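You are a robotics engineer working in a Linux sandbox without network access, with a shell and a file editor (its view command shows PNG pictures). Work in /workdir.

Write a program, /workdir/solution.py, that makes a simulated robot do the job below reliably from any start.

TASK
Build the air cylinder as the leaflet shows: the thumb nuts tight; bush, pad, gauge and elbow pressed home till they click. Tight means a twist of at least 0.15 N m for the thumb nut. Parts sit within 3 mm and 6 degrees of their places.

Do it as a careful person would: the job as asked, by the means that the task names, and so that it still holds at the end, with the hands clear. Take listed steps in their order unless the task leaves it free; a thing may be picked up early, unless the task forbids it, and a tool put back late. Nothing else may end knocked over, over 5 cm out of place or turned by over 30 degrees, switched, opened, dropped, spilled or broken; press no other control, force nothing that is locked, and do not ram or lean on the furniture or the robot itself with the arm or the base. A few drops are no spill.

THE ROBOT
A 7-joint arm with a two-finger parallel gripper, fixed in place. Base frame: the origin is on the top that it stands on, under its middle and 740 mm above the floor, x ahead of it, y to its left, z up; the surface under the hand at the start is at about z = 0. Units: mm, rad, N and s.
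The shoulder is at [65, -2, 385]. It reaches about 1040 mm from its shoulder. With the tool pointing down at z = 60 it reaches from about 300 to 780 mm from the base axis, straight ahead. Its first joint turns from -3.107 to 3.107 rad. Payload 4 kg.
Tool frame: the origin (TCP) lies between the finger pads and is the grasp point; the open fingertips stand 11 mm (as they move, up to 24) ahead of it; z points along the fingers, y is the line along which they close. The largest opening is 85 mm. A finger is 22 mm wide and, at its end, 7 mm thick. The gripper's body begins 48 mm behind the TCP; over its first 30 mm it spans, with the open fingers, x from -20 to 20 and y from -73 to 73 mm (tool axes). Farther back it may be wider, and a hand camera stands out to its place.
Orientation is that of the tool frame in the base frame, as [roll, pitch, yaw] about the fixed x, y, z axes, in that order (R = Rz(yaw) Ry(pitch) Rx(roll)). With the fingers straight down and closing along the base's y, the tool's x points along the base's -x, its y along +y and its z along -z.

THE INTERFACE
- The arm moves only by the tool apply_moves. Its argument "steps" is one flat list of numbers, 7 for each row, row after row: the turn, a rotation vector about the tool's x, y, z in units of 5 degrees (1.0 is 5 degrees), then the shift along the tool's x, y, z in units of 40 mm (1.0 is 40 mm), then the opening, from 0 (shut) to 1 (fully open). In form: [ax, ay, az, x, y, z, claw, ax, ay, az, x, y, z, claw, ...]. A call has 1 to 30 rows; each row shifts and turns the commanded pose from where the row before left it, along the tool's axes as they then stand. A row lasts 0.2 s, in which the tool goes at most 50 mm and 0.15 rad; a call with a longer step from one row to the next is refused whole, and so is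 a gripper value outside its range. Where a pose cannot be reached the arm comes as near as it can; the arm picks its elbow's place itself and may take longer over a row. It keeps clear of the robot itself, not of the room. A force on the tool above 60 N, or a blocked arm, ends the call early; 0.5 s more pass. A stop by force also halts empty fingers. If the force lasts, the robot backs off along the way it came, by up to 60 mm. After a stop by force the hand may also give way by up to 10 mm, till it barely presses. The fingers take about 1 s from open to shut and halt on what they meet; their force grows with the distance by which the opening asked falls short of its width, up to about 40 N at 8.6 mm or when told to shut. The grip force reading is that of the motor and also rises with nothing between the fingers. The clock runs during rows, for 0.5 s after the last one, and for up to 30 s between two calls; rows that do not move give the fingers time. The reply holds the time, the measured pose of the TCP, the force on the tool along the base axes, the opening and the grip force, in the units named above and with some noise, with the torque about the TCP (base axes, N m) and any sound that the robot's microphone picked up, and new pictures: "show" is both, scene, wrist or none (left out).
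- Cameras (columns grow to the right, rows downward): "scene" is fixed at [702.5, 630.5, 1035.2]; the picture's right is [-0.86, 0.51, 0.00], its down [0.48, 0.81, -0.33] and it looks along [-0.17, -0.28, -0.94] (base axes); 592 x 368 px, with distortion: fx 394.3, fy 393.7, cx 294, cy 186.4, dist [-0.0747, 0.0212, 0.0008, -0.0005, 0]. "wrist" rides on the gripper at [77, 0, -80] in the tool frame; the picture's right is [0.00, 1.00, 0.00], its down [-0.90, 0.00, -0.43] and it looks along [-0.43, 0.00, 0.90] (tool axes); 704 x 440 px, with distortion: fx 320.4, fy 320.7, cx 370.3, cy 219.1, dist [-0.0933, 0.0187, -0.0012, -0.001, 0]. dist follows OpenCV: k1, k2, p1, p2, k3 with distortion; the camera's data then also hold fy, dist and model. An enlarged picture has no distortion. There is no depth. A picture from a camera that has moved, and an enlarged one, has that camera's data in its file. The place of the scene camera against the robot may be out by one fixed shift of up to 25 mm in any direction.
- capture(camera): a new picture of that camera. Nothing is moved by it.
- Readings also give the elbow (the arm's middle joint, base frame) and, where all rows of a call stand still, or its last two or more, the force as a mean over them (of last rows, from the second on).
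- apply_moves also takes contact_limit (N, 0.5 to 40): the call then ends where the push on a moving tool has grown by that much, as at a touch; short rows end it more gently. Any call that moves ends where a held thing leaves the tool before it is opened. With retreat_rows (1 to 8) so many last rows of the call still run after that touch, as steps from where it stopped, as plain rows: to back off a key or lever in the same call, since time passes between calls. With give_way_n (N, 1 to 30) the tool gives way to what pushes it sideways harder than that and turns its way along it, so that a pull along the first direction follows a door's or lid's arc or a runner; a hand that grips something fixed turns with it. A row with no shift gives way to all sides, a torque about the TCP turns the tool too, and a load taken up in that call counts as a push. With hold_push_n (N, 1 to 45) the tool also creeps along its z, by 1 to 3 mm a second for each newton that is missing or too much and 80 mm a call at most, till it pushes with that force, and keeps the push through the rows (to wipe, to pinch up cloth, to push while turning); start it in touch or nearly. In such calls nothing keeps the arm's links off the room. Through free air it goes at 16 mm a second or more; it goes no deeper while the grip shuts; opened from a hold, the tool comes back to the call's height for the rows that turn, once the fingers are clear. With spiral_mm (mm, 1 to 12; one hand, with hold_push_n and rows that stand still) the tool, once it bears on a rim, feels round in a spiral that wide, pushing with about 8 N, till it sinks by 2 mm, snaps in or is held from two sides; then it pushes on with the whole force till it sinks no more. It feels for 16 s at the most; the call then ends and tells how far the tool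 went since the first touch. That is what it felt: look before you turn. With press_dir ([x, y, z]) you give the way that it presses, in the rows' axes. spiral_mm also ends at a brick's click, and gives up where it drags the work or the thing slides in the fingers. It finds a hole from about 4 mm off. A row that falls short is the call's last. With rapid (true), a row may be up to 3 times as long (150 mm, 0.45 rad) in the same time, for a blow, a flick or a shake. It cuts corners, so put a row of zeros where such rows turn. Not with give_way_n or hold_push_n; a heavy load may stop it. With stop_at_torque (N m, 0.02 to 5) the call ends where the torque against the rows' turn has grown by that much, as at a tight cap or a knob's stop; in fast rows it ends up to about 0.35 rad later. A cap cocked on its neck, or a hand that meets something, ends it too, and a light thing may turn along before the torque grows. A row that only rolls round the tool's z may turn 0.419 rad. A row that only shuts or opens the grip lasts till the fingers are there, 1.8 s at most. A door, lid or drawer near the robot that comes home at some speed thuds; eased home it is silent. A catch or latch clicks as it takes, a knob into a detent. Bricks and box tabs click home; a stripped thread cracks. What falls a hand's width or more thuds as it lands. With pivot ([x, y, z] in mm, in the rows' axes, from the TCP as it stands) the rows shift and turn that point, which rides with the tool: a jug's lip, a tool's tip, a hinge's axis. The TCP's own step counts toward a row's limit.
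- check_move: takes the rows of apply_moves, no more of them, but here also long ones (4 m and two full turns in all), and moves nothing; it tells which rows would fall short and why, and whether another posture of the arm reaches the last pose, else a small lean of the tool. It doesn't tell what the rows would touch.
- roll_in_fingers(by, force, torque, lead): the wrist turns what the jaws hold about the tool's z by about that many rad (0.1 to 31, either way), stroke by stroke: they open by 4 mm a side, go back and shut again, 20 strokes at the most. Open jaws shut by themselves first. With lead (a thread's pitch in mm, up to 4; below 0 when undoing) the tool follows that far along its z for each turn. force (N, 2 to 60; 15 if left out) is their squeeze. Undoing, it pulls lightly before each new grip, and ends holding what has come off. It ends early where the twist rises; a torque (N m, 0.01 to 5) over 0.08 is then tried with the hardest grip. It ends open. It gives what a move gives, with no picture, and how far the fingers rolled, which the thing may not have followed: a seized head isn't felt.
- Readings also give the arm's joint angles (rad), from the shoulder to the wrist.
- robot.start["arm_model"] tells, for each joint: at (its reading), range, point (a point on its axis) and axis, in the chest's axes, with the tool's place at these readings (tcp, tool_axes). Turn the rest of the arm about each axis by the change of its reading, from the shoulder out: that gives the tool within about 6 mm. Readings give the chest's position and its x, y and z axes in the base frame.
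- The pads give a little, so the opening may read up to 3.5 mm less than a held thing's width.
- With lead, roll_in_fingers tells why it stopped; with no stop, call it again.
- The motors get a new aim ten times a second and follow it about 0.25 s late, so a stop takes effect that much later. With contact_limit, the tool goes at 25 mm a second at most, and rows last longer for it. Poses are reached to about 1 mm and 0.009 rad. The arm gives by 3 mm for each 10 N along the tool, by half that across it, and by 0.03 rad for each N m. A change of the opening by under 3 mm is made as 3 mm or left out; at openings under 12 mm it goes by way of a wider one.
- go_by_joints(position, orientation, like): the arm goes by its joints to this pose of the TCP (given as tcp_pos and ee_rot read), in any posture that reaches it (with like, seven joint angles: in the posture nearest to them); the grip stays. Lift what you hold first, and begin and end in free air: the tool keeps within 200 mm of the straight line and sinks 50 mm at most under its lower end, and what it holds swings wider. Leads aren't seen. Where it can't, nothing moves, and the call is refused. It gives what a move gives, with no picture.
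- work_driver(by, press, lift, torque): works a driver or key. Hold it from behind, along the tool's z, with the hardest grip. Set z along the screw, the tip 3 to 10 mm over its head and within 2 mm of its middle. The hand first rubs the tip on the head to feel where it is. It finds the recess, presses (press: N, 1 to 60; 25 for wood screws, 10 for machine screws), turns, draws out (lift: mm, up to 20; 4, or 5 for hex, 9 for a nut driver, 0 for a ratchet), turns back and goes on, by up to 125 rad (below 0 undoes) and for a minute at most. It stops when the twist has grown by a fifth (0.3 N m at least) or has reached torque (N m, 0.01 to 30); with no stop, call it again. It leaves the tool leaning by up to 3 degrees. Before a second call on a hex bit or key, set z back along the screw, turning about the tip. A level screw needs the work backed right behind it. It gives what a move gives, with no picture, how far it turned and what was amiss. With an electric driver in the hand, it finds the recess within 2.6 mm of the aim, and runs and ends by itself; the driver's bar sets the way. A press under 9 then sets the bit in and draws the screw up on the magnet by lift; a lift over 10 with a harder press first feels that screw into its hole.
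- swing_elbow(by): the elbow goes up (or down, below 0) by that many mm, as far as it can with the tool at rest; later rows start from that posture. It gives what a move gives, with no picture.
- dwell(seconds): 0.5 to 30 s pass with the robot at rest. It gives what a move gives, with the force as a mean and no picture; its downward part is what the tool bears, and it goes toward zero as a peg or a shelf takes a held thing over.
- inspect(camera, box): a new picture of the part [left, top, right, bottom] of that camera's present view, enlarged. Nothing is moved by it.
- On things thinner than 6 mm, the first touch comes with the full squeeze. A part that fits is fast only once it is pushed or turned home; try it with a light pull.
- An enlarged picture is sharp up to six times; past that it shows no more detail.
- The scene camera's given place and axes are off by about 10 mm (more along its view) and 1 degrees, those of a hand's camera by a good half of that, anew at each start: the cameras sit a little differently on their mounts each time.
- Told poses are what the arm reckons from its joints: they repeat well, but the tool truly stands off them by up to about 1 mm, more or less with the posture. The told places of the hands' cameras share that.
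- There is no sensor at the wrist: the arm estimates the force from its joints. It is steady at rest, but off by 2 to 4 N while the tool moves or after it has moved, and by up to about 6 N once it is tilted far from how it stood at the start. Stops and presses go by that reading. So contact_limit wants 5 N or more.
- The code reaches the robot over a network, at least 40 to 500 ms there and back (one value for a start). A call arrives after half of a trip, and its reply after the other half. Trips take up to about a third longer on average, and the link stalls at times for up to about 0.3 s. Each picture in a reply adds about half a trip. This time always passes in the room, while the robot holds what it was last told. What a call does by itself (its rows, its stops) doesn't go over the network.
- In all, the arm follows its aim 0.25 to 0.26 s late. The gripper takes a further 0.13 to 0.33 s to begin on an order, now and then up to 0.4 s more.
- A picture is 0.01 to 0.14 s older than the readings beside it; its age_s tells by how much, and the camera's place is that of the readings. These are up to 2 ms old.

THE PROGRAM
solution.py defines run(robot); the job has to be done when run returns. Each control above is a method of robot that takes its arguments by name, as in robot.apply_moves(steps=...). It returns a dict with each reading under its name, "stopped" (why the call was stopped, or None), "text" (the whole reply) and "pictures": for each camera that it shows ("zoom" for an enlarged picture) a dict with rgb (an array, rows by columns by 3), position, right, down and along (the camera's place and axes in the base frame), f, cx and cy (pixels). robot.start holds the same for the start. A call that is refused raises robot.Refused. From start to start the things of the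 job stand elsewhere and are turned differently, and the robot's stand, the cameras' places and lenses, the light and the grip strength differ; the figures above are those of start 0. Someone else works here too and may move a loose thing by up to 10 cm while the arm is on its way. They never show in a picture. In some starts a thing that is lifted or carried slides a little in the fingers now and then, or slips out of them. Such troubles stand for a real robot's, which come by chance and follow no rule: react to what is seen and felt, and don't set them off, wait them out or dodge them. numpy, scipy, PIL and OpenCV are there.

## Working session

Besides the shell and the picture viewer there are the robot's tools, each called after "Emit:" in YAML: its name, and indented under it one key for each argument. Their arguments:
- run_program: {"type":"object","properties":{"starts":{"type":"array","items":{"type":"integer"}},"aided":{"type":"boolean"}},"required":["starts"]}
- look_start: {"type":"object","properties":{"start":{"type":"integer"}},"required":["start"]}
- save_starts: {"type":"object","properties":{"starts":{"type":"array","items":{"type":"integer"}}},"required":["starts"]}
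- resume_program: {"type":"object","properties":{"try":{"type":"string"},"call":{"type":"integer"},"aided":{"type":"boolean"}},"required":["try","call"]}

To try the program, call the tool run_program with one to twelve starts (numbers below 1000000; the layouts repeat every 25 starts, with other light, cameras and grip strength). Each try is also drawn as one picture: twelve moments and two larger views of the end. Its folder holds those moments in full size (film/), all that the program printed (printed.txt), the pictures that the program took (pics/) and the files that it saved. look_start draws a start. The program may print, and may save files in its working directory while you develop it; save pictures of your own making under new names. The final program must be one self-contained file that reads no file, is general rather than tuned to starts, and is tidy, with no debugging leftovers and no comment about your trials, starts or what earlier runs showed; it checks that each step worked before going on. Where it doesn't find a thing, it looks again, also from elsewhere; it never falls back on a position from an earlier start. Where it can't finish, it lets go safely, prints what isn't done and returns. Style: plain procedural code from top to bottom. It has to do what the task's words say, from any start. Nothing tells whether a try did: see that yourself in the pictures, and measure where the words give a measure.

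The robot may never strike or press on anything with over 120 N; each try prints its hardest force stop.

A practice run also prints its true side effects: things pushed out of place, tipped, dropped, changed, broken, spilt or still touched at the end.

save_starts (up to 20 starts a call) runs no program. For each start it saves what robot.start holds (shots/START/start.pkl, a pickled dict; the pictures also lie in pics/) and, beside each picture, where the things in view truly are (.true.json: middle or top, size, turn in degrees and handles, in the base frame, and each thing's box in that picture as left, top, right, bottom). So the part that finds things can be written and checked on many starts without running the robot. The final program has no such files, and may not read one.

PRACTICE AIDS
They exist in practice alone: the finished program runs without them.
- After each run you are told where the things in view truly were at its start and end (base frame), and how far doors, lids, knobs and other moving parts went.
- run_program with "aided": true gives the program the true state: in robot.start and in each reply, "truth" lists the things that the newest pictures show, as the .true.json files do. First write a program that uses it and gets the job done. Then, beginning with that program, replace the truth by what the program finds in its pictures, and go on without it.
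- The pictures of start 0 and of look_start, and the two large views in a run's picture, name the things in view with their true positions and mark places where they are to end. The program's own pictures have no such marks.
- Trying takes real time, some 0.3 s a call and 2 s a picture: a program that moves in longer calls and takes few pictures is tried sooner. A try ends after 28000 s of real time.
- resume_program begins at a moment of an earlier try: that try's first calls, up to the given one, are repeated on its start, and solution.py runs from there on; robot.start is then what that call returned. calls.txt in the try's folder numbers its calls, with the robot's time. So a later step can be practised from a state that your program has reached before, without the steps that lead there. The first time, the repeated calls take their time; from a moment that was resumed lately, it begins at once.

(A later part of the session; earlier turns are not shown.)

```bash
cd /workdir && cat src/p6_hand.py
```

```text
# ---------------------------------------------------------------- looking closely

def two_views(point, size, skew=0.0):
    """Pictures of a point from two sides."""
    views, outward = [], heading(point - SHOULDER)
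    side = 1 if S['joints'][6] > 0 else -1
    bearing = outward + side * (skew + (0.8 if np.linalg.norm(point[:2]) < 700 else 1.5))
    for slope in (0.8, 0.45):
        if look_from(point, Z + slope * spin(Z, bearing)[:3, 0], 170 + 0.6 * size):
            views.append(picture(point, size))
            bearing = heading(camera(views[-1])[:3, 3] - point)
        bearing -= np.sign(wrap(bearing - outward) + 1e-9) * (1.7 if np.linalg.norm(point[:2]) < 700 else -1.7)
    return views


def settled(kind, T, views):
    """The pose with its better end up, and set exactly on end if it nearly is."""
    if kind in EITHER_END_UP and T[2, 2] < 0:
        T = T @ frame(height(kind) * Z, PI * X)
    if abs(T[2, 2]) > np.cos(0.03 + 1.2 / np.ptp(cloud(kind), axis=0).max()):
        centre = apply(T, middle(kind))
        T = frame(centre) @ swing(T[:3, 2], Z * np.sign(T[2, 2])) @ frame(-centre) @ T
        T = fit(views, SHAPES[kind], T, (2, 2, 2, 1e-4, 1e-4, 0.1), middle(kind), (0.8, 0.5))[0]
    return T


def best_pose(thing, views, point, radius, floors=(0,)):
    """The score and pose that suit a part best within a radius of a point, on any of the floors."""
    kind, others = thing['kind'], [t for t in S['things'] if t is not thing]
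    found = [rate(kind, thing['pose'], views)]
    for floor in floors:
        found += search(kind, views, spots(views, point, radius, floor), 3, floor)
    found = [f for f in found if not any(overlap(kind, f[1], t['kind'], t['pose']) for t in others)]
    score, T = max(found, key=lambda f: f[0], default=(0, None))
    keep(f"locate{_D['calls']}", views=views, kind=kind, found=found)
    note('locate', kind, radius, [round(float(f[0]), 2) for f in sorted(found, key=lambda f: -f[0])[:4]])
    return max([(score, T), *other_ways(kind, T, views)], key=lambda f: f[0]) if score > 0.6 else (score, T)


def locate(thing):
    """Measures a loose part where it was last seen, or finds it near there or on the fixture; returns whether it did."""
    kind, last = thing['kind'], apply(thing['pose'], Z * height(thing['kind']) / 2)
    least, sure = SCORES.get(kind, (1.0, 1.4))
    looks = [(last, 70 + height(kind), 30 + height(kind) / 2, [0]), (last * (1, 1, 0), 340, 170, [0])]
    if np.linalg.norm((last - S['fixture'][:3, 3])[:2]) < 250:
        looks.append((apply(S['fixture'], 70 * Z), 240, 100, [30, 116]))
    for point, size, radius, floors in looks:
        views = two_views(point, size)
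        score, T = best_pose(thing, views, point, radius, floors) if views else (0, None)
        if point is last and 0.8 * least < score < sure:
            views += two_views(point, size, 0.9)
            score, T = best_pose(thing, views, point, radius)
        if score > least:
            thing['pose'] = settled(kind, T, views)
            note('  at', score, thing['pose'][:3, 3], 'tilt', np.degrees(angle_between(T[:3, 2], Z)), 'low', lowest(kind, thing['pose']), 'moved', apply(T, Z * height(kind) / 2) - point)
            return point is last and np.linalg.norm(apply(T, Z * height(kind) / 2) - last) < 25 or locate(thing)
    return False


def measure_load():
    """Measures how the held part sits in the fingers; returns the picture."""
    thing = S['held']
    kind, grip = thing['kind'], thing['grip']
    view = picture(apply(S['tool'] @ grip, Z * height(kind) / 2), 75 + 0.8 * np.ptp(cloud(kind), axis=0).max())
    own = dict(view, tool=np.eye(4))
    slack = (0.1 if kind == 'spring' else 1, 0.2, 2, 0.004, 0.05, 0.1 if kind == 'cap' else 0.004)
    pivot = apply(inv(grip), Z * (fingertip(S['width']) - 6))
    first = fit([own], SHAPES[kind], grip, slack, pivot)
    guess = climb(kind, np.array([grip] * 8), [own], (3, 0.3, 4), (0.01, 0.15, 0.1 if kind == 'cap' else 0.01), 12)[0][0]
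    second = fit([own], SHAPES[kind], guess, slack, pivot)
    T, agreement = second if second[1] > first[1] + 0.04 + 0.015 * np.linalg.norm((second[0] - grip)[:3, 3]) else first
    keep(f"load{_D['calls']}", views=[view], kind=kind, grip=grip, found=T)
    note('load', kind, first[1], second[1], 'shift', apply(T, pivot) - apply(grip, pivot), 'turn', np.degrees(turn_of(T @ inv(grip))), 'w', S['width'])
    if agreement > 0.35:
        thing['grip'] = T
    return view


def built():
    """The fixture with the parts that are fitted."""
    return [s for t in S['things'] if t['fitted'] for s in moved(SHAPES[t['kind']], t['pose'])]


def drift(views, screens=()):
    """The small shift that puts the fixture and what is fitted to it where these pictures show them."""
    T, agreement = fit(views, built(), np.eye(4), (1, 1, 0.3, 1e-4, 1e-4, 1e-4), S['fixture'][:3, 3], (1.5, 0.8, 0.5), screens)
    note('drift', apply(T, S['fixture'][:3, 3]) - S['fixture'][:3, 3], agreement)
    return T


# ---------------------------------------------------------------- taking and leaving

def raised(T, by):
    return frame(by * Z) @ T


def set_opening(opening):
    follow([], opening, rest=1)


def pick(thing, move):
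    """Grips the part and lifts it; returns whether it is in the hand."""
    kind, take = thing['kind'], move['take']
    before = min((take['tool'] @ frame(-back * Z) for back in (60, 35)), key=lambda T: np.isinf(postures(T)[0][0]))
    if not reach(before, take['opening'], 2, take['tool']):
        note('no way to', before[:3, 3])
        S['failed'].append(take['tool'])
        return False
    view = picture(apply(take['pose'], Z * height(kind) / 2), 60 + np.ptp(cloud(kind), axis=0).max())
    T, agreement = fit([view], SHAPES[kind], thing['pose'], (2, 2, 0.2, 1e-3, 1e-3, 1e-3), middle(kind))
    shift = (T - thing['pose'])[:3, 3]
    note('pick', kind, 'agree', agreement, 'merit', merit(kind, T[None], [view])[0], 'shift', shift, 'open', take['opening'])
    if agreement < 0.3 or np.linalg.norm(shift) > 3:
        return False
    goal = frame(shift) @ take['tool']
    follow([goal @ frame(-25 * Z)], rest=1)
    follow([goal], rest=1, contact_limit=8)
    short = (inv(S['tool']) @ goal)[2, 3]
    if short > 2.5:
        tips = [(x, y, fingertip(S['width'])) for x in (-8, 0, 8) for y in (-S['width'] / 2 - 4, S['width'] / 2 + 4)]
        S['clutter'] = np.vstack([S['clutter'], apply(S['tool'], tips)])
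        follow([before])
        return False
    grip = inv(take['tool']) @ take['pose']
    grip[[0, 2], 3] = (inv(S['tool']) @ frame(shift) @ take['pose'])[[0, 2], 3]
    set_opening(0)
    note('gripped', S['width'], 'of', move['width'], 'off', (inv(goal) @ S['tool'])[:3, 3], _D['reply']['finger_force'])
    if not -4.5 < S['width'] - move['width'] < 2.5:
        S['failed'].append(take['tool'])
        set_opening(take['opening'])
        follow([before])
        return False
    S['held'] = thing
    thing.update(grip=grip, width=S['width'], source=take)
    if follow([raised(S['tool'], 12)], stride=5, contact_limit=20):
        let_go(take['opening'], 40)
        return False
    follow([raised(S['tool'], 14), raised(S['tool'], 14) @ frame(-30 * Z)], stride=15)
    return True


def unload():
    """Notes that the held part stays where it now is."""
    thing, S['held'] = S['held'], None
    if thing:
        thing['pose'] = S['tool'] @ thing['grip']


def let_go(opening, by):
    """Opens the fingers and raises the hand."""
    unload()
    set_opening(opening)
    follow([raised(S['tool'], 12)], stride=6)
    follow([raised(S['tool'], by)])


def steer(goal):
    """Brings the tool to a pose close by as exactly as the arm allows."""
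    for _ in range(3):
        follow([goal], stride=15, rest=1)
        if np.linalg.norm((S['tool'] - goal)[:3, 3]) < 0.45:
            break


def put_down(thing, leave):
    """Sets the held part on the table."""
    above = raised(leave['tool'], 25)
    if not reach(above, None, 2, leave['tool']):
        S['failed'].append(leave['tool'])
        raise RuntimeError('there is no way to put the part down')
    measure_load()
    goal = leave['pose'] @ inv(thing['grip'])
    steer(raised(goal, 10))
    follow([raised(goal, -0.5)], rest=1, contact_limit=6)
    let_go(leave['opening'], 50)


def downward():
    """Straight down, in the tool's axes."""
    return (-S['tool'][2, :3]).tolist()


def drag(thing, tool, shift):
    """Draws a part over the table under the shut fingertips."""
    S['failed'].append(tool)
    thing.setdefault('drawn', []).append(shift)
    if reach(raised(tool, 25), 0, 1, tool):
        steer(raised(tool, 8))
        follow([raised(tool, -5)], stride=3, rest=1, contact_limit=6)
        follow([], rest=4, hold_push_n=7, press_dir=downward())
        note('drag from', (S['tool'] - tool)[:3, 3], S['force'], shift)
        follow([frame(shift) @ S['tool']], stride=3, contact_limit=18)
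        note('dragged', (S['tool'] - tool)[:3, 3], S['force'])
        thing['pose'] = frame((S['tool'] - tool)[:3, 3] * (0.8, 0.8, 0)) @ thing['pose']
        follow([raised(S['tool'], 30)], stride=8)


# ---------------------------------------------------------------- fitting and fastening

def insert(thing, leave, push):
    """Lines the held part up over its seat and lowers it till it meets something; returns the seat as it then sees it."""
    kind = thing['kind']
    arrives, enters, stops, _ = HEIGHTS[kind]
    pose, engaged = raised(leave['pose'], -stops), ENGAGED.get(kind, stops + 1.7)
    if reach(raised(pose, arrives) @ inv(thing['grip']), None, 1, leave['tool']):
        if arrives > enters + 20:
            measure_load()
        for attempt in range(5):
            steer(raised(pose, enters + 7) @ inv(thing['grip']))
            view = measure_load()
            here = drift([view], moved(SHAPES[kind], S['tool'] @ thing['grip'])) @ pose
            here = frame(0.4 * attempt * spin(Z, 2.4 * attempt)[:3, 0]) @ here
            steer(raised(here, enters + 4) @ inv(thing['grip']))
            note('lined', (S['tool'] @ thing['grip'] - raised(here, enters + 4))[:3, 3], 'F', S['force'])
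            follow([raised(here, stops - 1) @ inv(thing['grip'])], stride=4, rest=1, contact_limit=8)
            note('lowered to', level(here), 'of', stops, 'off', (S['tool'] @ thing['grip'] - here)[:2, 3], 'F', S['force'])
            if level(here) > engaged and kind in ENGAGED and (attempt or kind in ('nut', 'gauge', 'elbow')):
                follow([], rest=3, hold_push_n=push, spiral_mm=2.5 if kind == 'nut' else 4, press_dir=downward())
                note('spiral to', level(here), 'off', (S['tool'] @ thing['grip'] - here)[:2, 3], _brief(_D['reply']))
            if level(here) < engaged:
                return here
            follow([raised(S['tool'], max(0, enters + 3 - level(here)))], stride=8)
    S['failed'].append(leave['tool'])
    raise RuntimeError(f'the {kind} was not brought into its seat')


def level(base):
    """How high the held part's foot is over a pose."""
    return (inv(base) @ S['tool'] @ S['held']['grip'])[2, 3]


def roll_rows(by, pace, opening):
    count = int(abs(by) / pace) + 1
    return [0, 0, float(np.degrees(by / count)) / 5, 0, 0, 0, opening / WIDEST] * count


def free_roll(most):
    """How far, up to a limit, the arm can roll the tool from where it stands."""
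    for by in np.linspace(most, 0, 7):
        if arm_follows([S['tool'] @ spin(Z, a) for a in np.linspace(0, by, 12)]):
            return by
    return 0.0


def on_nut(place, yaw):
    """The tool's pose for holding a nut whose foot is at that place, with the knuckles over the piston rod."""
    tips = max(place[2] + 10.5, S['fixture'][2, 3] + 127.5)
    return frame((*place[:2], tips + fingertip(22)), Z * yaw) @ DOWN


def take_hold(nut):
    """Sets the open fingers round a nut on its rod and rolls them back; returns how far they can roll from there."""
    place, points = nut['pose'][:3, 3], obstacles(nut['pose'][:3, 3], nut)
    tools = [on_nut(place, yaw) for yaw in np.arange(12) * PI / 6]
    strains, rolls = postures(tools)
    for k in np.argsort(strains + abs(rolls))[:5]:
        if gap(tools[k], hand_boxes(31), points) > 1 and reach(raised(tools[k], 45), 31, 1, tools[k]):
            steer(raised(tools[k], 16))
            if follow([tools[k]], stride=5, contact_limit=10):
                continue
            ahead = free_roll(1.8)
            back = free_roll(ahead - 3.6)
            call('apply_moves', steps=roll_rows(back, 0.4, 31))
            if ahead - back > 1.2:
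                return ahead - back
    raise RuntimeError('a nut cannot be reached')


def run_down(nut):
    """Spins a nut down its rod by the turns that it has left to go, stroke by stroke, in a light grip."""
    count = int(2 * PI * nut['turns'] / take_hold(nut)) + 1
    by = 2 * PI * nut['turns'] / count
    for stroke in range(count):
        lead = PITCH * by / (2 * PI)
        sink = S['tool'][2, 3] - on_nut(nut['pose'][:3, 3] - lead * Z, 0)[2, 3]
        rows = roll_rows(0, 1, 31) + roll_rows(-by * (stroke > 0), 0.4, 31) + [0, 0, 0, 0, 0, float(sink) / 80, 31 / WIDEST]
        stopped = call('apply_moves', steps=rows + roll_rows(0, 1, 19) + roll_rows(by, 0.4, 19))['stopped']
        note('stroke', by, S['tool'][:3, 3], S['width'], S['force'], S['joints'])
        if stopped or S['width'] < 20.3:
            break
        nut.update(pose=raised(nut['pose'], -lead), turns=nut['turns'] - by / (2 * PI))
    let_go(31, 35)
    if nut['turns'] > 0.01:
        raise RuntimeError('the nut did not run down')


def tighten(nut):
    """Turns a nut in the hardest grip till it resists time after time with the twist wanted; returns the strokes taken."""
    stroke = min(take_hold(nut), 2.8)
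    start = on_nut(nut['pose'][:3, 3], heading(S['tool'][:3, 0]))
    for strokes in range(1, 8):
        steer(start)
        set_opening(0)
        follow([S['tool'] @ spin(Z, stroke - 1)], stop_at_torque=2.5 * TIGHT)
        note('  turned', stroke, bool(_D['reply']['stopped']), _D['reply']['torque'][2], S['width'], _D['reply']['finger_force'])
        resisted = 0
        for _ in range(4):
            call('dwell', seconds=1.5)
            resisted += bool(call('apply_moves', steps=roll_rows(0.25, 0.06, 0), stop_at_torque=TIGHT)['stopped'])
        note('  resisted', resisted)
        set_opening(31)
        if resisted >= 3:
            break
    let_go(31, 35)
    return strokes


def swivel(elbow, way, side):
    """Pushes the outlet of the elbow, which stands loose in its port, round with the shut fingertips."""
    if not reach(raised(way[0], 40), 0, 1, way[0]):
        S['failed'].append(way[0])
        return
    steer(raised(way[0], 16))
    if follow(way[:1], stride=4, rest=1, contact_limit=8):
        S['failed'].append(way[0])
    else:
        stopped = follow(way[1:], stride=3, rest=2, contact_limit=12)
        note('swivelled', len(way), stopped, (S['tool'] - way[-1])[:3, 3], S['force'])
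        nearest = np.argmin([np.linalg.norm(T - S['tool']) for T in way])
        follow([way[max(0, nearest - 1)]], stride=3)
        elbow['pose'] = elbow['pose'] @ spin(Z, -side * max(0, nearest - 1) * PI / 12)
    follow([raised(S['tool'], 40)], stride=10)


def snapped():
    return 'snap' in S['heard'] or 'click' in S['heard']


def press_home(thing):
    """Presses a part that sits in its seat straight down with the fingertips, till it snaps in."""
    opening = 15 if thing['kind'] == 'bush' else 0
    top = apply(thing['pose'], Z * height(thing['kind']))
    points, boxes = obstacles(top, thing), hand_boxes(opening)
    yaws, slants = np.array(list(itertools.product(np.arange(24) * PI / 12, (0, -0.15, 0.15, -0.35, 0.35)))).T
    tools = [frame(top, Z * yaw) @ DOWN @ spin(Y, slant) @ frame((9 * np.sign(slant), 0, -fingertip(opening)))
             for yaw, slant in zip(yaws, slants)]
    room = np.array([min(gap(raised(T, rise), boxes[2:], points) for rise in (-5, 10, 30)) for T in tools])
    strains, rolls = postures(tools)
    for k in np.argsort(strains + roll_cost(rolls) + 4 / room.clip(0.1, 12) + 8 * abs(slants))[:4]:
        if room[k] > 1.5 and reach(raised(tools[k], 45), opening, 1, tools[k]):
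            steer(raised(tools[k], 6))
            follow([raised(tools[k], -9)], stride=3, contact_limit=8)
            note('touch', (S['tool'] - tools[k])[:3, 3], S['force'], 'room', room[k], 'slant', slants[k])
            follow([], rest=15, hold_push_n=42, press_dir=downward())
            note('pressed', (S['tool'] - tools[k])[:3, 3], _brief(_D['reply']))
            follow([raised(S['tool'], 8)], stride=4)
            follow([raised(tools[k], 45)], stride=15)
            if snapped():
                return True
    return False


def seen_off(kind, seat):
    """The part's pose against its seat, as pictures show it; None if they do not show it there."""
    for size in (110 + height(kind) / 2, 190):
        views = two_views(apply(seat, Z * height(kind) / 2), size)
        T, agreement = fit(views, SHAPES[kind], seat, (1, 1, 2, 0.02, 0.02, 0.08), middle(kind), screens=built())
        score = agreement + merit(kind, T[None], views)[0]
        keep(f"check_{kind}{_D['calls']}", views=views, kind=kind, seat=seat)
        note('check', kind, len(views), score, (inv(seat) @ T)[:3, 3], np.degrees(turn_of(inv(seat) @ T)))
        if score > 0.6:
            return inv(seat) @ T
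    return None
```

```bash
cd /workdir && cat src/p4_find.py
```

```text
# ---------------------------------------------------------------- finding the fixture

def ground_points(view, rows, columns, level):
    """Where pixels of a coarse picture lie, if they show something at that height."""
    small, eye = coarse(view), camera(view)
    rays = np.c_[np.c_[columns, rows] - small['centre'], np.full(len(rows), small['f'])] @ eye[:3, :3].T
    return eye[:3, 3] + rays * ((level - eye[2, 3]) / rays[:, 2].clip(None, -1))[:, None]


def spot_fixture(view):
    """Searches one picture for the fixture; returns its pose and how well the edges agree."""
    steel = S['odds'][NAMES.index('steel')][coarse(view)['code']].astype(np.float32)
    spots = ground_points(view, *np.nonzero(cv2.blur(steel, (25, 25)) > -0.2), 30)
    spots = np.unique(np.round(spots[:, :2] / 9), axis=0) * 9
    if len(spots) < 4:
        return np.eye(4), 0.0
    best = []
    for yaw in np.arange(20) * PI / 20:
        poses = np.tile(spin(Z, yaw), (len(spots), 1, 1))
        poses[:, :2, 3] = spots
        best += list(poses[np.argsort(-merit('fixture', poses, [view]))[:2]])
    poses, _ = climb('fixture', np.array(best), [view], (5, 5, 5), (0, 0, 0.08), rounds=10)
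    return max((fit([view], SHAPES['fixture'], T, (9, 9, 15, 0.01, 0.01, 0.1)) for T in poses[:3]), key=lambda f: f[1])


def find_fixture(scene):
    """Looks round the middle of the scene camera's view till the fixture is seen."""
    centre = scene['position'] - scene['along'] * scene['position'][2] / scene['along'][2]
    eye = centre + 500 * unit(Z - scene['along'])
    for offset in [np.zeros(3), *230 * circle(6)]:
        point = centre + offset
        if look_from(point, eye - point, np.linalg.norm(eye - point)):
            view = picture(point, 460)
            if learn_colours([view]):
                T, agreement = spot_fixture(view)
                note('fixture', T[:3, 3], agreement)
                if agreement > 0.5:
                    return T
    raise RuntimeError('the fixture was not found')


def calibrate(T):
    """Measures the fixture from all round, which also gives the camera's true place on the hand."""
    found, shape = [], SHAPES['fixture']
    for roll, way in zip((-2, -2, 0, 0, 2, 2)[::1 if S['joints'][6] < 0 else -1], circle(6)[[0, 3, 1, 4, 2, 5]]):
        point = apply(T, (0, 0, 40))
        if not look_from(point, Z + 0.4 * way, 330, roll):
            continue
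        view = picture(point, 230)
        start = np.array([T] * 6)
        guess = climb('fixture', start, [view], (3, 3, 5) if len(found) > 2 else (7, 7, 9), (0, 0, 0.02), 12)[0][0]
        own, agreement = fit([view], shape, guess, (9, 9, 15, 0.01, 0.01, 0.05))
        note('view', own[:3, 3], agreement)
        if agreement > 0.4:
            found.append(measure(view, shape, own, 0.6))
            for tolerance in (30, 10, 3, 1, 0.5) if len(found) > 2 else ():
                T = solve(found, T, upright(T), (0, 0, 0), (30, 30, 30, 1e-3, 1e-3, 0.1), tolerance, with_mount=True)
            T = T if len(found) > 2 else upright(own)
    if len(found) < 4:
        raise RuntimeError('the fixture could not be measured')
    return upright(T), [m['view'] for m in found]


def upright(T):
    return frame(T[:3, 3], Z * heading(T[:3, 0]))


def facing_leaflet(T, scene):
    """Of the fixture's two ways round, the one that has the white leaflet behind it in the scene picture."""
    face = np.array([(x, 245 + 0.4 * z, z) for x in range(-180, 181, 20) for z in range(10, 200, 20)])
    lens = dict(f=scene['f'], centre=(scene['cx'], scene['cy']))

    def whiteness(U):
        uv = project(lens, apply(inv(camera_pose(scene)) @ U, face)).astype(np.float32)
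        return cv2.remap(scene['rgb'], uv[None], None, cv2.INTER_NEAREST).min(2).mean()

    note('white', whiteness(T), whiteness(T @ spin(Z, PI)))
    return max(T, T @ spin(Z, PI), key=whiteness)


def facing_ports(T, views):
    """Of the fixture's two ways round, the one with the narrower port on the left."""
    ports = [s for s in SHAPES['fixture'] if s['colour'] == 'black']

    def agreement(U):
        return fit(views, ports, U, [1e-3] * 6, spans=(0.6,), screens=moved(SHAPES['fixture'], U))[1]

    note('ports', agreement(T), agreement(T @ spin(Z, PI)))
    return T @ spin(Z, PI) if agreement(T @ spin(Z, PI)) > agreement(T) + 0.15 else T


def furnish(T):
    """Notes the fixture's pose, and with it the leaflet and the wall behind it."""
    wall = [(x, WALL, z) for x in range(-900, 900, 30) for z in range(0, 900, 30)]
    S['fixture'], S['room'] = T, np.vstack([skin(STAND, 12)[0], apply(T, np.vstack([skin(LEAFLET, 14)[0], wall]))])


# ---------------------------------------------------------------- finding the parts

def survey(skew=0.0):
    """Pictures of the whole work area, each patch of it from two sides."""
    T, views = S['fixture'], []
    patches = [(x, y) for y, xs in ((-190, (-390, -130, 130, 390)), (110, (390, 130, -130, -390))) for x in xs]
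    for (x, y), side in itertools.product(patches, (0, 1)):
        point = apply(T, (x, y, 0))
        wish = T[:3, :3] @ (Z + 0.4 * spin(Z, skew + (-0.5, -2.6)[side])[:3, 0])
        if np.linalg.norm(point) > 140 and look_from(point, wish, 470):
            views.append(picture(point, 340))
    return views


def paint_odds(points, views):
    """For each paint, its mean odds at the points over the pictures; and how many pictures show each point."""
    total, count = np.zeros((len(NAMES), len(points)), np.float32), np.zeros(len(points))
    for view in views:
        code = coarse(view)['code'][pixels(coarse(view), apply(inv(camera(view)), points))]
        k = np.flatnonzero(code != UNSEEN)
        total[:, k] += S['odds'][:, code[k]]
        count[k] += 1
    return total / count.clip(1), count


def floor_plan(centre, radius):
    """A 4 mm grid over the work area, as far as it lies within a radius of a centre."""
    xs, ys = np.arange(-540, 540, 4.0), np.arange(FRONT_EDGE, 340, 4.0)
    x, y, _ = apply(inv(S['fixture']), centre)
    plan = np.stack(np.meshgrid(xs[abs(xs - x) < radius], ys[abs(ys - y) < radius], 0, indexing='ij'), -1)[:, :, 0]
    return apply(S['fixture'], plan)


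def spots(views, centre, radius, floor=0):
    """Places where something stands out from the table and the boards, and by how much each paint does there."""
    plan, found = floor_plan(centre, radius), []
    for level in (6, 16, 26):
        points = plan.reshape(-1, 3) + (floor + level) * Z
        odds, count = paint_odds(points, views)
        odds = (odds * count / (count + 0.4)).reshape(-1, *plan.shape[:2]).astype(np.float32)
        odds = np.array([cv2.blur(o, (2, 2)) - cv2.blur(o.clip(0), (25, 25)) for o in odds]).reshape(len(NAMES), -1)
        k = odds[2:].max(0) > 0.1
        for s in moved([*LEAFLET, *SHAPES['fixture'][1:4]], S['fixture']):
            k &= ~inside(s, apply(inv(s['pose']), points), -4)
        found.append(np.c_[points[k], odds.T[k]])
    return np.vstack(found)


def rest_poses(kind, count, floor):
    """Random ways in which the thing may stand or lie, on a floor or on a board."""
    dice = S['dice']
    yaw, tilt, roll = dice.uniform(0, (2 * PI, PI, 2 * PI), (count, 3)).T
    usual = dice.random(count) < 0.75
    tilt[usual], roll[usual] = np.radians(dice.choice(RESTS[kind], usual.sum())), dice.choice([0, PI], usual.sum())
    poses = np.tile(np.eye(4), (count, 1, 1))
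    poses[:, :3, :3] = turns(np.outer(yaw, Z)) @ turns(np.outer(tilt, Y)) @ turns(np.outer(roll, Z))
    poses[:, 2, 3] = (floor or dice.choice([0, 0, 9], count)) - (poses[:, 2, :3] @ cloud(kind)[::3].T).min(1)
    return poses


def guesses(kind, views, places, effort, floor):
    """The best of many random poses that put a painted piece of the part where that paint was seen."""
    points, _, owner = skin(SHAPES[kind][:3 if kind == 'piston' else None], 3)
    paints = np.array([NAMES.index(s['colour']) for s in SHAPES[kind]])[owner]
    best, count = [], effort * (1200 if kind == 'piston' else 400)
    for paint in np.unique(paints):
        odds, surface = places[:, 3 + paint], points[paints == paint]
        free = odds > 0.1
        for _ in range((30 // len(np.unique(paints)) + 5) * min(effort, 2)):
            if not free.any():
                break
            peak = places[np.flatnonzero(free)[odds[free].argmax()], :3]
            near = free & (np.linalg.norm(places[:, :2] - peak[:2], axis=1) < 25)
            free &= ~near
            poses = rest_poses(kind, count, floor)
            anchors = S['dice'].choice(places[near, :3], count, p=odds[near] ** 2 / (odds[near] ** 2).sum())
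            pieces = S['dice'].choice(surface, (count, 8)) @ poses[:, :3, :3].transpose(0, 2, 1)
            level = abs(pieces[..., 2] + poses[:, 2, 3:] - anchors[:, 2:]).argmin(1)
            poses[:, :2, 3] = (anchors - pieces[np.arange(count), level])[:, :2]
            best += list(poses[np.argsort(-merit(kind, poses, facing(views, peak)[:3]))[:6 * effort]])
    return np.array(best).reshape(-1, 4, 4)


def search(kind, views, places, effort=1, floor=0):
    """Likely poses of a part among the places, best first, each with a score."""
    poses, found = guesses(kind, views, places, effort, floor), []
    if not len(poses):
        return []
    poses, _ = climb(kind, poses[np.argsort(-merit(kind, poses, views))[:100]], views, (4, 4, 2), [0.25] * 3, 5, 16)
    for T, value in zip(*climb(kind, poses[:30], views, (2, 2, 2), [0.25] * 3, 10, 20)):
        twin = any(overlap(kind, T, kind, U) and abs((inv(T) @ U)[:3, :3].diagonal() - 1)[2 * (kind != 'elbow'):].max() < 0.1 for _, U in found)
        if value > 0.3 and -4 < lowest(kind, T) - floor < 14 and not twin and len(found) < 12:
            found.append(rate(kind, T, views))
    return sorted(found, key=lambda f: -f[0])


def other_ways(kind, T, views):
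    """The likeliest ways in which a part that was seen at about the pose T may rest there, each with a score."""
    body, found = cloud(kind), []
    centre, floors = apply(T, body.mean(0)), (0, 9) if lowest(kind, T) < 14 else (lowest(kind, T),)
    rolls = dict(elbow=np.arange(12) * PI / 6, cap=[0, PI / 4]).get(kind, [0])
    for tilt in np.radians(sorted(set(RESTS[kind]))):
        poses = [spin(Z, yaw) @ spin(Y, tilt) @ spin(Z, roll) for yaw in np.arange(24) * PI / 12 for roll in rolls]
        poses = np.array([placed(R, (centre - apply(R, body.mean(0))) * (1, 1, 0) + (floor - lowest(kind, R)) * Z)
                          for R in poses for floor in floors])
        poses, _ = climb(kind, poses[np.argsort(-merit(kind, poses, views))[:48]], views, (2, 2, 2), (0.04, 0.04, 0.12), 6, 16)
        found += [rate(kind, U, views) for U in poses[:2]]
    return found


def rate(kind, T, views):
    """Refines a part's pose and scores it; a part that is really there scores over 1.

    From above, the head of an upturned part passes for an upright one, so a pose with the stem up is favoured."""
    views = facing(views, apply(T, middle(kind)))
    T, agreement = fit(views, SHAPES[kind], T, (2, 2, 2, 0.1, 0.1, 0.1), middle(kind))
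    bias = 0.2 * (kind in ('nut', 'bush', 'pad') and T[2, 2] < -0.95) - 0.1 * max(0, -2 - lowest(kind, T))
    return merit(kind, T[None], views)[0] + agreement * (1 if len(views) > 1 else 0.4) + bias, T


def facing(views, point):
    """The pictures that show a point."""
    return [v for v in views if coarse(v)['code'][pixels(coarse(v), apply(inv(camera(v)), point))] != UNSEEN]


def overlap(kind, T, other, U):
    """Whether two things would take up the same room."""
    if np.linalg.norm(apply(T, middle(kind)) - apply(U, middle(other))) > 130:
        return False
    return any(np.any([inside(dict(s, bore=None), apply(inv(B @ s['pose']) @ A, cloud(a)), -0.5)
                       for s in SHAPES[b]], 0).mean() > 0.2 for a, A, b, B in ((kind, T, other, U), (other, U, kind, T)))


def take_stock(views):
    """Finds all the parts that are still loose, and maps what else stands on the table."""
    places = spots(views, S['fixture'][:3, 3], 999)
    S['things'] = [t for t in S['things'] if t['fitted']]
    wanted, offers = list(ORDER), []
    for thing in S['things'][1:]:
        wanted.remove(thing['kind'])
    for kind in dict.fromkeys(wanted):
        found = search(kind, views, places)
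        if sum(score > 1.3 for score, _ in found) < wanted.count(kind):
            found += search(kind, views, places, 3)
        offers += [(score, kind, T) for score, T in found if not any(
            other == kind and overlap(kind, T, kind, U) for other, U in S['mistaken'])]
    for score, kind, T in sorted(offers, key=lambda offer: -offer[0]):
        if score > 0.8 and kind in wanted and not any(overlap(kind, T, t['kind'], t['pose']) for t in S['things']):
            S['things'].append(dict(kind=kind, pose=T, fitted=False))
            wanted.remove(kind)
            note('stock', kind, score, apply(T, middle(kind)), np.degrees(angle_between(T[:3, 2], Z)))
    map_clutter(views)


def ground_classes(view):
    """Each pixel as table (0), board (1), something else (2), something pale (3) or of no account (4)."""
    small = coarse(view)
    table, board, steel = (S['odds'][NAMES.index(name)][small['code']] for name in ('table', 'board', 'steel'))
    grey = (small['code'] // 64 % 64).astype(np.uint8)
    bright = grey > 1.25 * cv2.medianBlur(grey, 31) + 1
    classes = np.select([small['code'] == UNSEEN, (steel > -0.5) | bright, table > -0.7, board > -0.9], [4, 3, 0, 1], 2)
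    classes = classes.astype(np.uint8)
    known = [s for t in S['things'] for s in moved(SHAPES[t['kind']], t['pose'])] + STAND
    for s in known:
        if len(s['outer']) > 1:
            P = apply(inv(camera(view)) @ s['pose'], skin([dict(s, pose=np.eye(4))], 1 + np.ptp(bounds(s)) / 12)[0])
            if P[:, 2].min() > 30:
                hull = cv2.convexHull(project(small, P).astype(np.int32))
                cv2.polylines(cv2.fillConvexPoly(classes, hull, 4), [hull], True, 4, 9)
    return classes


def map_clutter(views):
    """Notes points on the boards and on whatever no picture sees past, and the places where the table is bare."""
    plan, classes = floor_plan(S['fixture'][:3, 3], 999), [ground_classes(view) for view in views]

    def votes(points):
        seen = [c[pixels(coarse(v), apply(inv(camera(v)), points))] for v, c in zip(views, classes)]
        return [(np.array(seen) == number).sum(0) for number in range(4)]

    def tidy(mask, operation, size):
        return cv2.morphologyEx(mask.astype(np.uint8), operation, np.ones((size, size))) > 0

    table, *others = votes(plan + 9 * Z)
    bare = tidy(table >= sum(others), cv2.MORPH_CLOSE, 3) & tidy(table > 0, cv2.MORPH_CLOSE, 15)
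    heights = np.uint16(9) * tidy(tidy(sum(others) > 4 * table, cv2.MORPH_OPEN, 5), cv2.MORPH_CLOSE, 7)
    standing, levels = np.ones(heights.shape, bool), [*range(14, 50, 4), *range(50, 290, 8)]
    for level in levels:
        table, board, other, pale = votes(plan + level * Z)
        standing &= other + pale >= np.maximum(2 * (table + board) + (2 if level <= 50 else 0), 5 * table)
        if level == 50:
            by_wall = apply(inv(S['fixture']), plan)[..., 1] > 150
            standing = tidy(tidy(standing & by_wall & (pale > other), cv2.MORPH_OPEN, 3), cv2.MORPH_CLOSE, 31)
        heights[standing] = level
    sunk = cv2.erode(heights, np.ones((3, 3)))
    S['clutter'] = np.vstack([plan[(heights == z) | (heights > z) & (sunk < z)] + z * Z for z in [9, *levels]])
    S['bare'] = plan[tidy(bare, cv2.MORPH_ERODE, 21) & (apply(inv(S['fixture']), plan)[..., 1] > FRONT_EDGE + 140)]
```

```bash
cd /workdir && cat src/p5_plan.py
```

```text
# ---------------------------------------------------------------- planning how to hold a part

LIES = [(0, 0), (0, PI), (PI, 0), (PI, PI)]


def grips(kind):
    """Ways to hold a part: the tool's poses in the part's frame, the widths held, and costs."""
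    if ('grips', kind) not in S:
        found, body = [], cloud(kind)
        body = body[body[:, 1] > -19.3] if kind == 'elbow' else body
        for (width, low, high, base), slant in itertools.product(GRIPS[kind], np.radians(np.arange(-180, 180, 15))):
            tip, axis = fingertip(width), np.outer(np.arange(low + 0.25, high, 0.5), Z)
            boxes = hand_boxes(width + 2)[:11]
            for x, z in itertools.product(np.arange(-9, 10, 3), np.arange(high + 5, low - 6, -1 - (high - low) // 13)):
                T = frame((x, 0, z), Y * slant) @ DOWN @ frame(-tip * Z)
                p = apply(inv(T), axis)
                on = (abs(p[:, 0]) < 10.5) & (p[:, 2] < tip - 0.5) & (p[:, 2] > tip - 30)
                if on.sum() >= 9 and gap(base @ T, boxes, body) > 0.6:
                    cost = 15 / min(on.sum(), 40) + abs(p[on, 0].mean()) / 15 + axis[on, 2].mean() / 150
                    found += [(base @ T @ spin(Z, a), width, cost + (width < 15 and kind == 'elbow'))
                              for a in ((0, PI) if kind == 'elbow' else (0,))]
        S['grips', kind] = [np.array(column) for column in zip(*found)]
    return S['grips', kind]


def twins(kind, T):
    """The poses in which a part looks as it does at T, starting from one whose y is level if a grip would leave it so."""
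    count = dict(cap=4, elbow=1).get(kind, 24)
    if kind == 'elbow' and abs(T[2, 0]) > 0.97:
        T = T @ spin(Z, np.arctan(T[2, 1] / T[2, 0]))
    if count == 24:
        level = np.cross(Z, T[:3, 2]) if abs(T[2, 2]) < 0.995 else S['fixture'][:3, 1]
        T = T @ spin(Z, heading(level @ T[:3, :3]) - PI / 2)
    return [T @ spin(Z, a) for a in np.arange(count) * 2 * PI / count]


def lowest(kind, T):
    return apply(T, cloud(kind))[:, 2].min()


def site(thing, poses, floor, rises, backs=(), margins=(4,), costs=0.0):
    """A place where a part is to be taken or left.

    The part may have any of the poses. The fingertips stay over the floor, and open by one of the margins. The hand
    needs room higher up by each of the rises, and farther back along its fingers by each of the backs."""
    points = obstacles(poses[0][:3, 3], thing)
    return dict(kind=thing['kind'], poses=np.array(poses), floor=floor, rises=rises, backs=backs, margins=margins, costs=costs,
                points=points[np.linalg.norm(points - poses[0][:3, 3], axis=1) < 480], straight=False)


def site_of(thing):
    kind, T = thing['kind'], thing['pose']
    return site(thing, twins(kind, T), max(0, lowest(kind, T) - 0.5), (0, 12, 25), (15, 35, 60), (7, 3))


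def seat_site(thing, seat, yaws=(0,)):
    kind = thing['kind']
    arrives, _, let_go, ends = HEIGHTS[kind]
    poses = [T for yaw in yaws for T in twins(kind, frame((let_go - ends) * Z) @ seat @ spin(Z, yaw))]
    floor = dict(nut=126.5, tube=100.5, ring=100.5, spring=100.5).get(kind, 0)
    place = site(thing, poses, floor, np.linspace(0, arrives - let_go + 30, 7), costs=np.minimum(6 * np.abs(yaws), 1.5 + 0.3 * np.abs(yaws)))
    return dict(place, straight=kind == 'piston')


def bench(thing):
    """A bare place on the table with room to lean the hand either way across it, and that way's heading."""
    spots_, points = S['bare'][::7], obstacles(S['fixture'][:3, 3], thing)
    room = cKDTree(points[:, :2]).query(spots_[:, :2])[0].clip(0, 110)
    appeal = room - abs(np.linalg.norm(spots_, axis=1) - 540) / 5 - np.linalg.norm(spots_ - S['fixture'][:3, 3], axis=1) / 12
    spots_ = spots_[np.argsort(-appeal - S['dice'].uniform(0, 15, len(appeal)))]
    for spot, skew in itertools.product(spots_[:400:4], (0, 0.4, -0.4)):
        yaw = heading(spot - SHOULDER) + PI / 2 + skew
        tools = [frame(spot + 40 * Z, Z * a) @ spin(Y, -1) @ DOWN for a in (yaw, yaw + PI)]
        if postures(tools)[0].max() < 0.5 and min(gap(T, hand_boxes(50), points) for T in tools) > 25:
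            return spot, yaw
    return spots_[0], heading(spots_[0]) + PI / 2


def bench_site(thing, tilt, spot, yaw, lies=LIES):
    """The site for putting a part down at a tilt; one that is laid on its side may be let go just over the table."""
    kind, poses, costs = thing['kind'], [], []
    for (turn, roll), drop in itertools.product(lies, (0, 2, 4) if tilt % 180 else (0,)):
        R = spin(Z, yaw + turn) @ spin(Y, np.radians(tilt)) @ spin(Z, roll)
        T = placed(R, spot - apply(R, middle(kind)) * (1, 1, 0) + (drop - lowest(kind, R)) * Z)
        poses += [T] if tilt % 180 or kind == 'elbow' else [T @ spin(Z, a + roll / 4) for a in (0, 0.4, 1.6, 2)]
        costs += [0.25 * drop] * (len(poses) - len(costs))
    return site(thing, poses, 0, (0, 25, 60), costs=np.array(costs))


def roll_cost(rolls):
    return 0.05 * rolls ** 2 + 3 * (abs(rolls) - 2.5).clip(0)


def rough_costs(place):
    """For every grip and every pose of the site: the tool's pose, and a cost from its lean, height and wrist roll."""
    holds, widths, _ = grips(place['kind'])
    tools = place['poses'] @ holds[:, None]
    up = tools[..., 2, :3]
    over = (tools[..., 2, 3] - place['floor'] + up[..., 2] * fingertip(widths)[:, None] - abs(up[..., 0]) * 11
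            - abs(up[..., 1]) * (widths[:, None] / 2 + 7 + place['margins'][-1]))
    lean = np.arccos((-up[..., 2]).clip(-1, 1))
    fine = (lean < 1.15) & (over > 1.4)
    if place['straight']:
        fine &= (abs(holds[:, :2, 2:]).max((1, 2)) < 1e-6)[:, None]
    costs = np.full(fine.shape, np.inf)
    strains, rolls = postures(tools[fine])
    strains = np.maximum(strains, postures(frame(place['rises'][-2] * Z) @ tools[fine])[0])
    if place['backs']:
        near, far = (postures(tools[fine] @ frame(-back * Z))[0] for back in place['backs'][1:])
        strains = np.maximum(strains, near) + np.isinf(far)
    costs[fine] = (place['costs'] + lean ** 2 + 0.7 / over.clip(1))[fine] + strains + roll_cost(rolls)
    failures = sum((np.linalg.norm(tools[..., :3, 3] - T[:3, 3], axis=-1) < 30)
                   & ((tools[..., :3, :3] * T[:3, :3]).sum((-1, -2)) > 2.88) for T in S['failed'])
    return tools, costs + np.where(failures > 2, np.inf, 5 * failures)


def crowding(place, tools, widths):
    """A quick cost for how near to other things the fingers and the camera come at many tool poses."""
    balls = [(x, y, z, 3) for x in (-8, 0, 8) for y in (-6.5, 6.5) for z in (-3, -12)]
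    balls += [(0, y, z, r) for y, z, r in ((16, -52, 12), (-16, -52, 12), (35, -100, 19), (-35, -100, 19))]
    balls = np.array(balls + [(80, 0, -117, 14), (-43, 0, -123, 12)], float)
    P = balls[:, :3] + widths[:, None, None] / 2 * np.outer(np.sign(balls[:, 1]), Y) + fingertip(widths)[:, None, None] * Z
    P = P @ tools[:, :3, :3].transpose(0, 2, 1) + tools[:, None, :3, 3]
    room = (cKDTree(place['points']).query(P, distance_upper_bound=32)[0] - balls[:, 3]).min(1)
    return np.where((room > 1) & ((P[:, 12:, 2] - balls[12:, 3]).min(1) > 1), 2.5 / room.clip(1, 10), np.inf)


def checked(place, tool, width):
    """The true cost of crowding for one tool pose, and the opening with which it is least."""
    way = [frame(rise * Z) @ tool for rise in place['rises']] + [tool @ frame(-back * Z) for back in place['backs']]
    options = []
    for margin in place['margins']:
        boxes, least = np.vstack([hand_boxes(width + 2 * margin), hand_boxes(width)[:2]]), 10
        for number, T in enumerate(way):
            room = min(gap(T, boxes, place['points']), clearance(T, boxes[2:-2], place['points'][:0]))
            least = min(least, room + number if room > 1.2 else 0)
            if not least:
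                break
        options.append((2.5 / least + 0.1 * (place['margins'][0] - margin) if least else np.inf, width + 2 * margin))
        if least > 6:
            break
    return min(options)


def best_move(start, end):
    """The cheapest grip that works at both sites, as the width held and the tool pose and opening at each; or None."""
    holds, widths, own = grips(start['kind'])
    sites, openings = (start, end), {}
    tools, rough = zip(*map(rough_costs, sites))
    costs = [c.copy() for c in rough]
    for side in (1, 0):
        k = np.isfinite(costs[side]) & np.isfinite(costs[1 - side].min(1))[:, None]
        costs[side][k] += crowding(sites[side], tools[side][k], widths[k.nonzero()[0]])
    for _ in range(900):
        totals = own + costs[0].min(1) + costs[1].min(1)
        if np.isinf(totals.min()):
            return None
        g = totals.argmin()
        keys = [(side, g, costs[side][g].argmin()) for side in (0, 1)]
        if all(key in openings for key in keys):
            take, leave = [dict(tool=tools[side][g, i], pose=sites[side]['poses'][i], opening=openings[side, g, i])
                           for side, g, i in keys]
            return dict(take=take, leave=leave, width=widths[g], cost=totals.min())
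        side, g, i = next(key for key in keys if key not in openings)
        extra, openings[side, g, i] = checked(sites[side], tools[side][g, i], widths[g])
        costs[side][g, i] = rough[side][g, i] + extra - 0.1
        for side, g, i in openings:
            costs[side][g, i] -= 0.01
    return None


def askew(pose, seat):
    return heading((inv(seat) @ pose)[:3, 0])


def stands_in(thing, seat):
    """Whether a part stands in its seat, though perhaps not yet home or facing the right way."""
    kind, off = thing['kind'], inv(seat) @ thing['pose']
    highest = ENGAGED[kind] - HEIGHTS[kind][3] if kind in ENGAGED else 3
    return np.hypot(*off[:2, 3]) < 2.5 and -3 < off[2, 3] < highest and off[2, 2] > 0.99


def beside_outlet(hand, pose, side, points):
    """The pose in which the shut fingertips, turned as given, touch one side of the elbow's outlet; None without room."""
    if 'outlet' not in S:
        S['outlet'] = skin(SHAPES['elbow'][:4], 1.5)[0]
    boxes, T = hand_boxes(0), placed(hand, apply(pose, (0, -18, 23.5))) @ frame(-fingertip(0) * Z)
    push = 1e-9 - side * pose[:3, 0] @ T[:3, :3]
    a, b = ((end - apply(inv(T) @ pose, S['outlet'])) / push for end in (boxes[1, 0], boxes[0, 1]))
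    near, far = np.minimum(a, b).max(1), np.maximum(a, b)
    last = far[np.where(far.min(1) > near, far.min(1), -np.inf).argmax()]
    way = [frame(side * last.min() * pose[:3, 0] + rise * Z) @ T for rise in (0, 20, 40)]
    fine = abs(push[last.argmin()]) > 0.55 and postures(way)[0].max() < 1 and all(gap(T, boxes, points) > 2 for T in way)
    return way[0] if fine else None


def swivel_stroke(elbow, seat, yaw):
    """The longest way along which the fingertips can push the outlet of the elbow in its port from a yaw to the front."""
    side, points, longest = np.sign(yaw), obstacles(seat[:3, 3], elbow), []
    poses = [seat @ spin(Z, side * k * PI / 12) for k in range(int(abs(yaw) * 12 / PI + 1.7), -1, -1)]
    for lean, bearing, twist in itertools.product((0.15, 0.3, 0.43), (0, -0.6, 0.6, -PI / 2), np.arange(4) * PI / 2):
        hand = seat @ spin(Z, bearing) @ spin(Y, lean) @ spin(Z, twist) @ DOWN
        way = list(itertools.takewhile(lambda T: T is not None, (beside_outlet(hand, pose, side, points) for pose in poses)))
        if len(way) > max(2, len(longest)) and not any(np.allclose(T, way[0]) for T in S['failed']):
            longest = way
        if len(longest) == len(poses):
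            break
    return longest


def port_site(elbow, seat):
    """The elbow may go into its port facing any way from which it can then be brought to the front."""
    if 'yaws' not in S:
        S['yaws'] = [0, -PI / 12, PI / 12] + [yaw for side in (1, -1) for yaw in itertools.takewhile(
            lambda yaw: swivel_stroke(elbow, seat, yaw), side * np.arange(2, 13) * PI / 12)]
    if stands_in(elbow, seat):
        off = abs(askew(elbow['pose'], seat))
        return seat_site(elbow, seat, [0] + [yaw for yaw in np.arange(-12, 12) * PI / 12 if 0 < abs(yaw) < off - 0.15])
    return seat_site(elbow, seat, S['yaws'])


def handy_lies(elbow, port, spot):
    """The ways in which the elbow can lie at a spot so that one grip takes it from there into its port."""
    pose, lies = elbow['pose'], []
    for lie in LIES:
        elbow['pose'] = bench_site(elbow, 94, *spot, [lie])['poses'][0]
        lies += [lie] if best_move(site_of(elbow), port) else []
    elbow['pose'] = pose
    return lies


def plan_move(thing, seat):
    """The next move for a part: to its seat if one grip will do, else to where it is handier to take."""
    kind, start, end = thing['kind'], site_of(thing), None
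    if seat is not None:
        yaw = askew(thing['pose'], seat)
        way = kind == 'elbow' and stands_in(thing, seat) and abs(yaw) > 0.3 and swivel_stroke(thing, seat, yaw)
        if way:
            return dict(to='front', way=way, side=np.sign(yaw))
        end = port_site(thing, seat) if kind == 'elbow' else seat_site(thing, seat)
        move = best_move(start, end)
        if move:
            return dict(move, to='port' if kind == 'elbow' and abs(askew(move['leave']['pose'], seat)) > 0.01 else 'seat')
    spots_ = [bench(thing) for _ in range(3 if kind == 'elbow' and end else 1)]
    lies, spot = max(((handy_lies(thing, end, spot) if len(spots_) > 1 else LIES, spot) for spot in spots_), key=lambda o: len(o[0]))
    tilts = dict(elbow=[180, 94], cap=[0], piston=[0, 98]).get(kind, [0, 90, 180])
    for tilt, ways in [(94, lies)] * bool(kind == 'elbow' and lies) + [(tilt, LIES) for tilt in tilts]:
        move = best_move(start, bench_site(thing, tilt, *spot, ways))
        if move:
            return dict(move, to='bench')
    poses = [spin(Z, yaw) @ placed(T, (0, 0, 0)) for yaw in np.arange(12) * PI / 6 for T in start['poses'][::6]]
    move = best_move(start, site(thing, [placed(R, spot[0] - lowest(kind, R) * Z) for R in poses], 0, (0, 25, 60)))
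    return move and dict(move, to='bench')


def fingertips_on(point, shift, points):
    """The most upright pose of the shut fingertips on a point from which they have room to make a shift; or None."""
    boxes, options = hand_boxes(0), [(-np.inf, None)]
    for lean, bearing, twist in itertools.product(np.arange(7) * 0.19, np.arange(24) * PI / 12, np.arange(4) * PI / 2):
        R = spin(Z, bearing) @ spin(Y, lean) @ spin(Z, twist) @ DOWN
        T = placed(R, point) @ frame(np.sign(R[2, :3].round(3)) * (11, 6.8, 0) - fingertip(0) * Z)
        way = [frame(step) @ T for step in (0 * Z, shift / 2, shift, 25 * Z)]
        if 1 - lean > max(merit_ for merit_, _ in options) and postures(way)[0].max() < 0.5:
            room = min(gap(U, boxes, points) for U in way)
            options += [(min(room, 6) / 6 - lean, T)] if room > 0.4 and not any(np.allclose(T, U, atol=0.1) for U in S['failed']) else []
    return max(options, key=lambda option: option[0])[1]


def plan_drag(thing):
    """How the fingertips, pressed on a part that no grip reaches, can draw it to a handier place."""
    pose, body = thing['pose'], apply(thing['pose'], cloud(thing['kind']))
    centre, points, offers = body.mean(0), obstacles(body.mean(0), thing), []
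    walls, bare = cKDTree(points[points[:, 2] > body[:, 2].min() + 3]), cKDTree(S['bare'])
    for way, length in itertools.product(circle(20), (45, 90)):
        rooms = [walls.query(body + step * way)[0].min() for step in (0, 5, *range(15, length + 1, 15))]
        end = centre + length * way
        if min(rooms) > min(2, rooms[0] - 0.5):
            tried = sum(angle_between(way, shift) < 0.6 for shift in thing.get('drawn', []))
            appeal = min(rooms[-1], 50) - max(0, np.linalg.norm(end) - 750) / 2 - bare.query(end)[0] / 2 - length / 5
            offers.append((appeal - 40 * tried, length * way))
    crest, moves = body[body[:, 2] > body[np.linalg.norm((body - centre)[:, :2], axis=1) < 14, 2].max() - 1], []
    for _, shift in sorted(offers, key=lambda offer: -offer[0])[:10]:
        near = crest[np.argsort(np.linalg.norm(crest - centre + 4 * unit(shift), axis=1))[:3]]
        tool = fingertips_on(near.mean(0), shift, points)
        if tool is not None:
            thing['pose'] = frame(shift) @ pose
            handy, thing['pose'] = plan_move(thing, None), pose
            moves.insert(0 if handy else len(moves), dict(to='open', tool=tool, shift=shift))
            if handy:
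                break
    return moves[0] if moves else None
```

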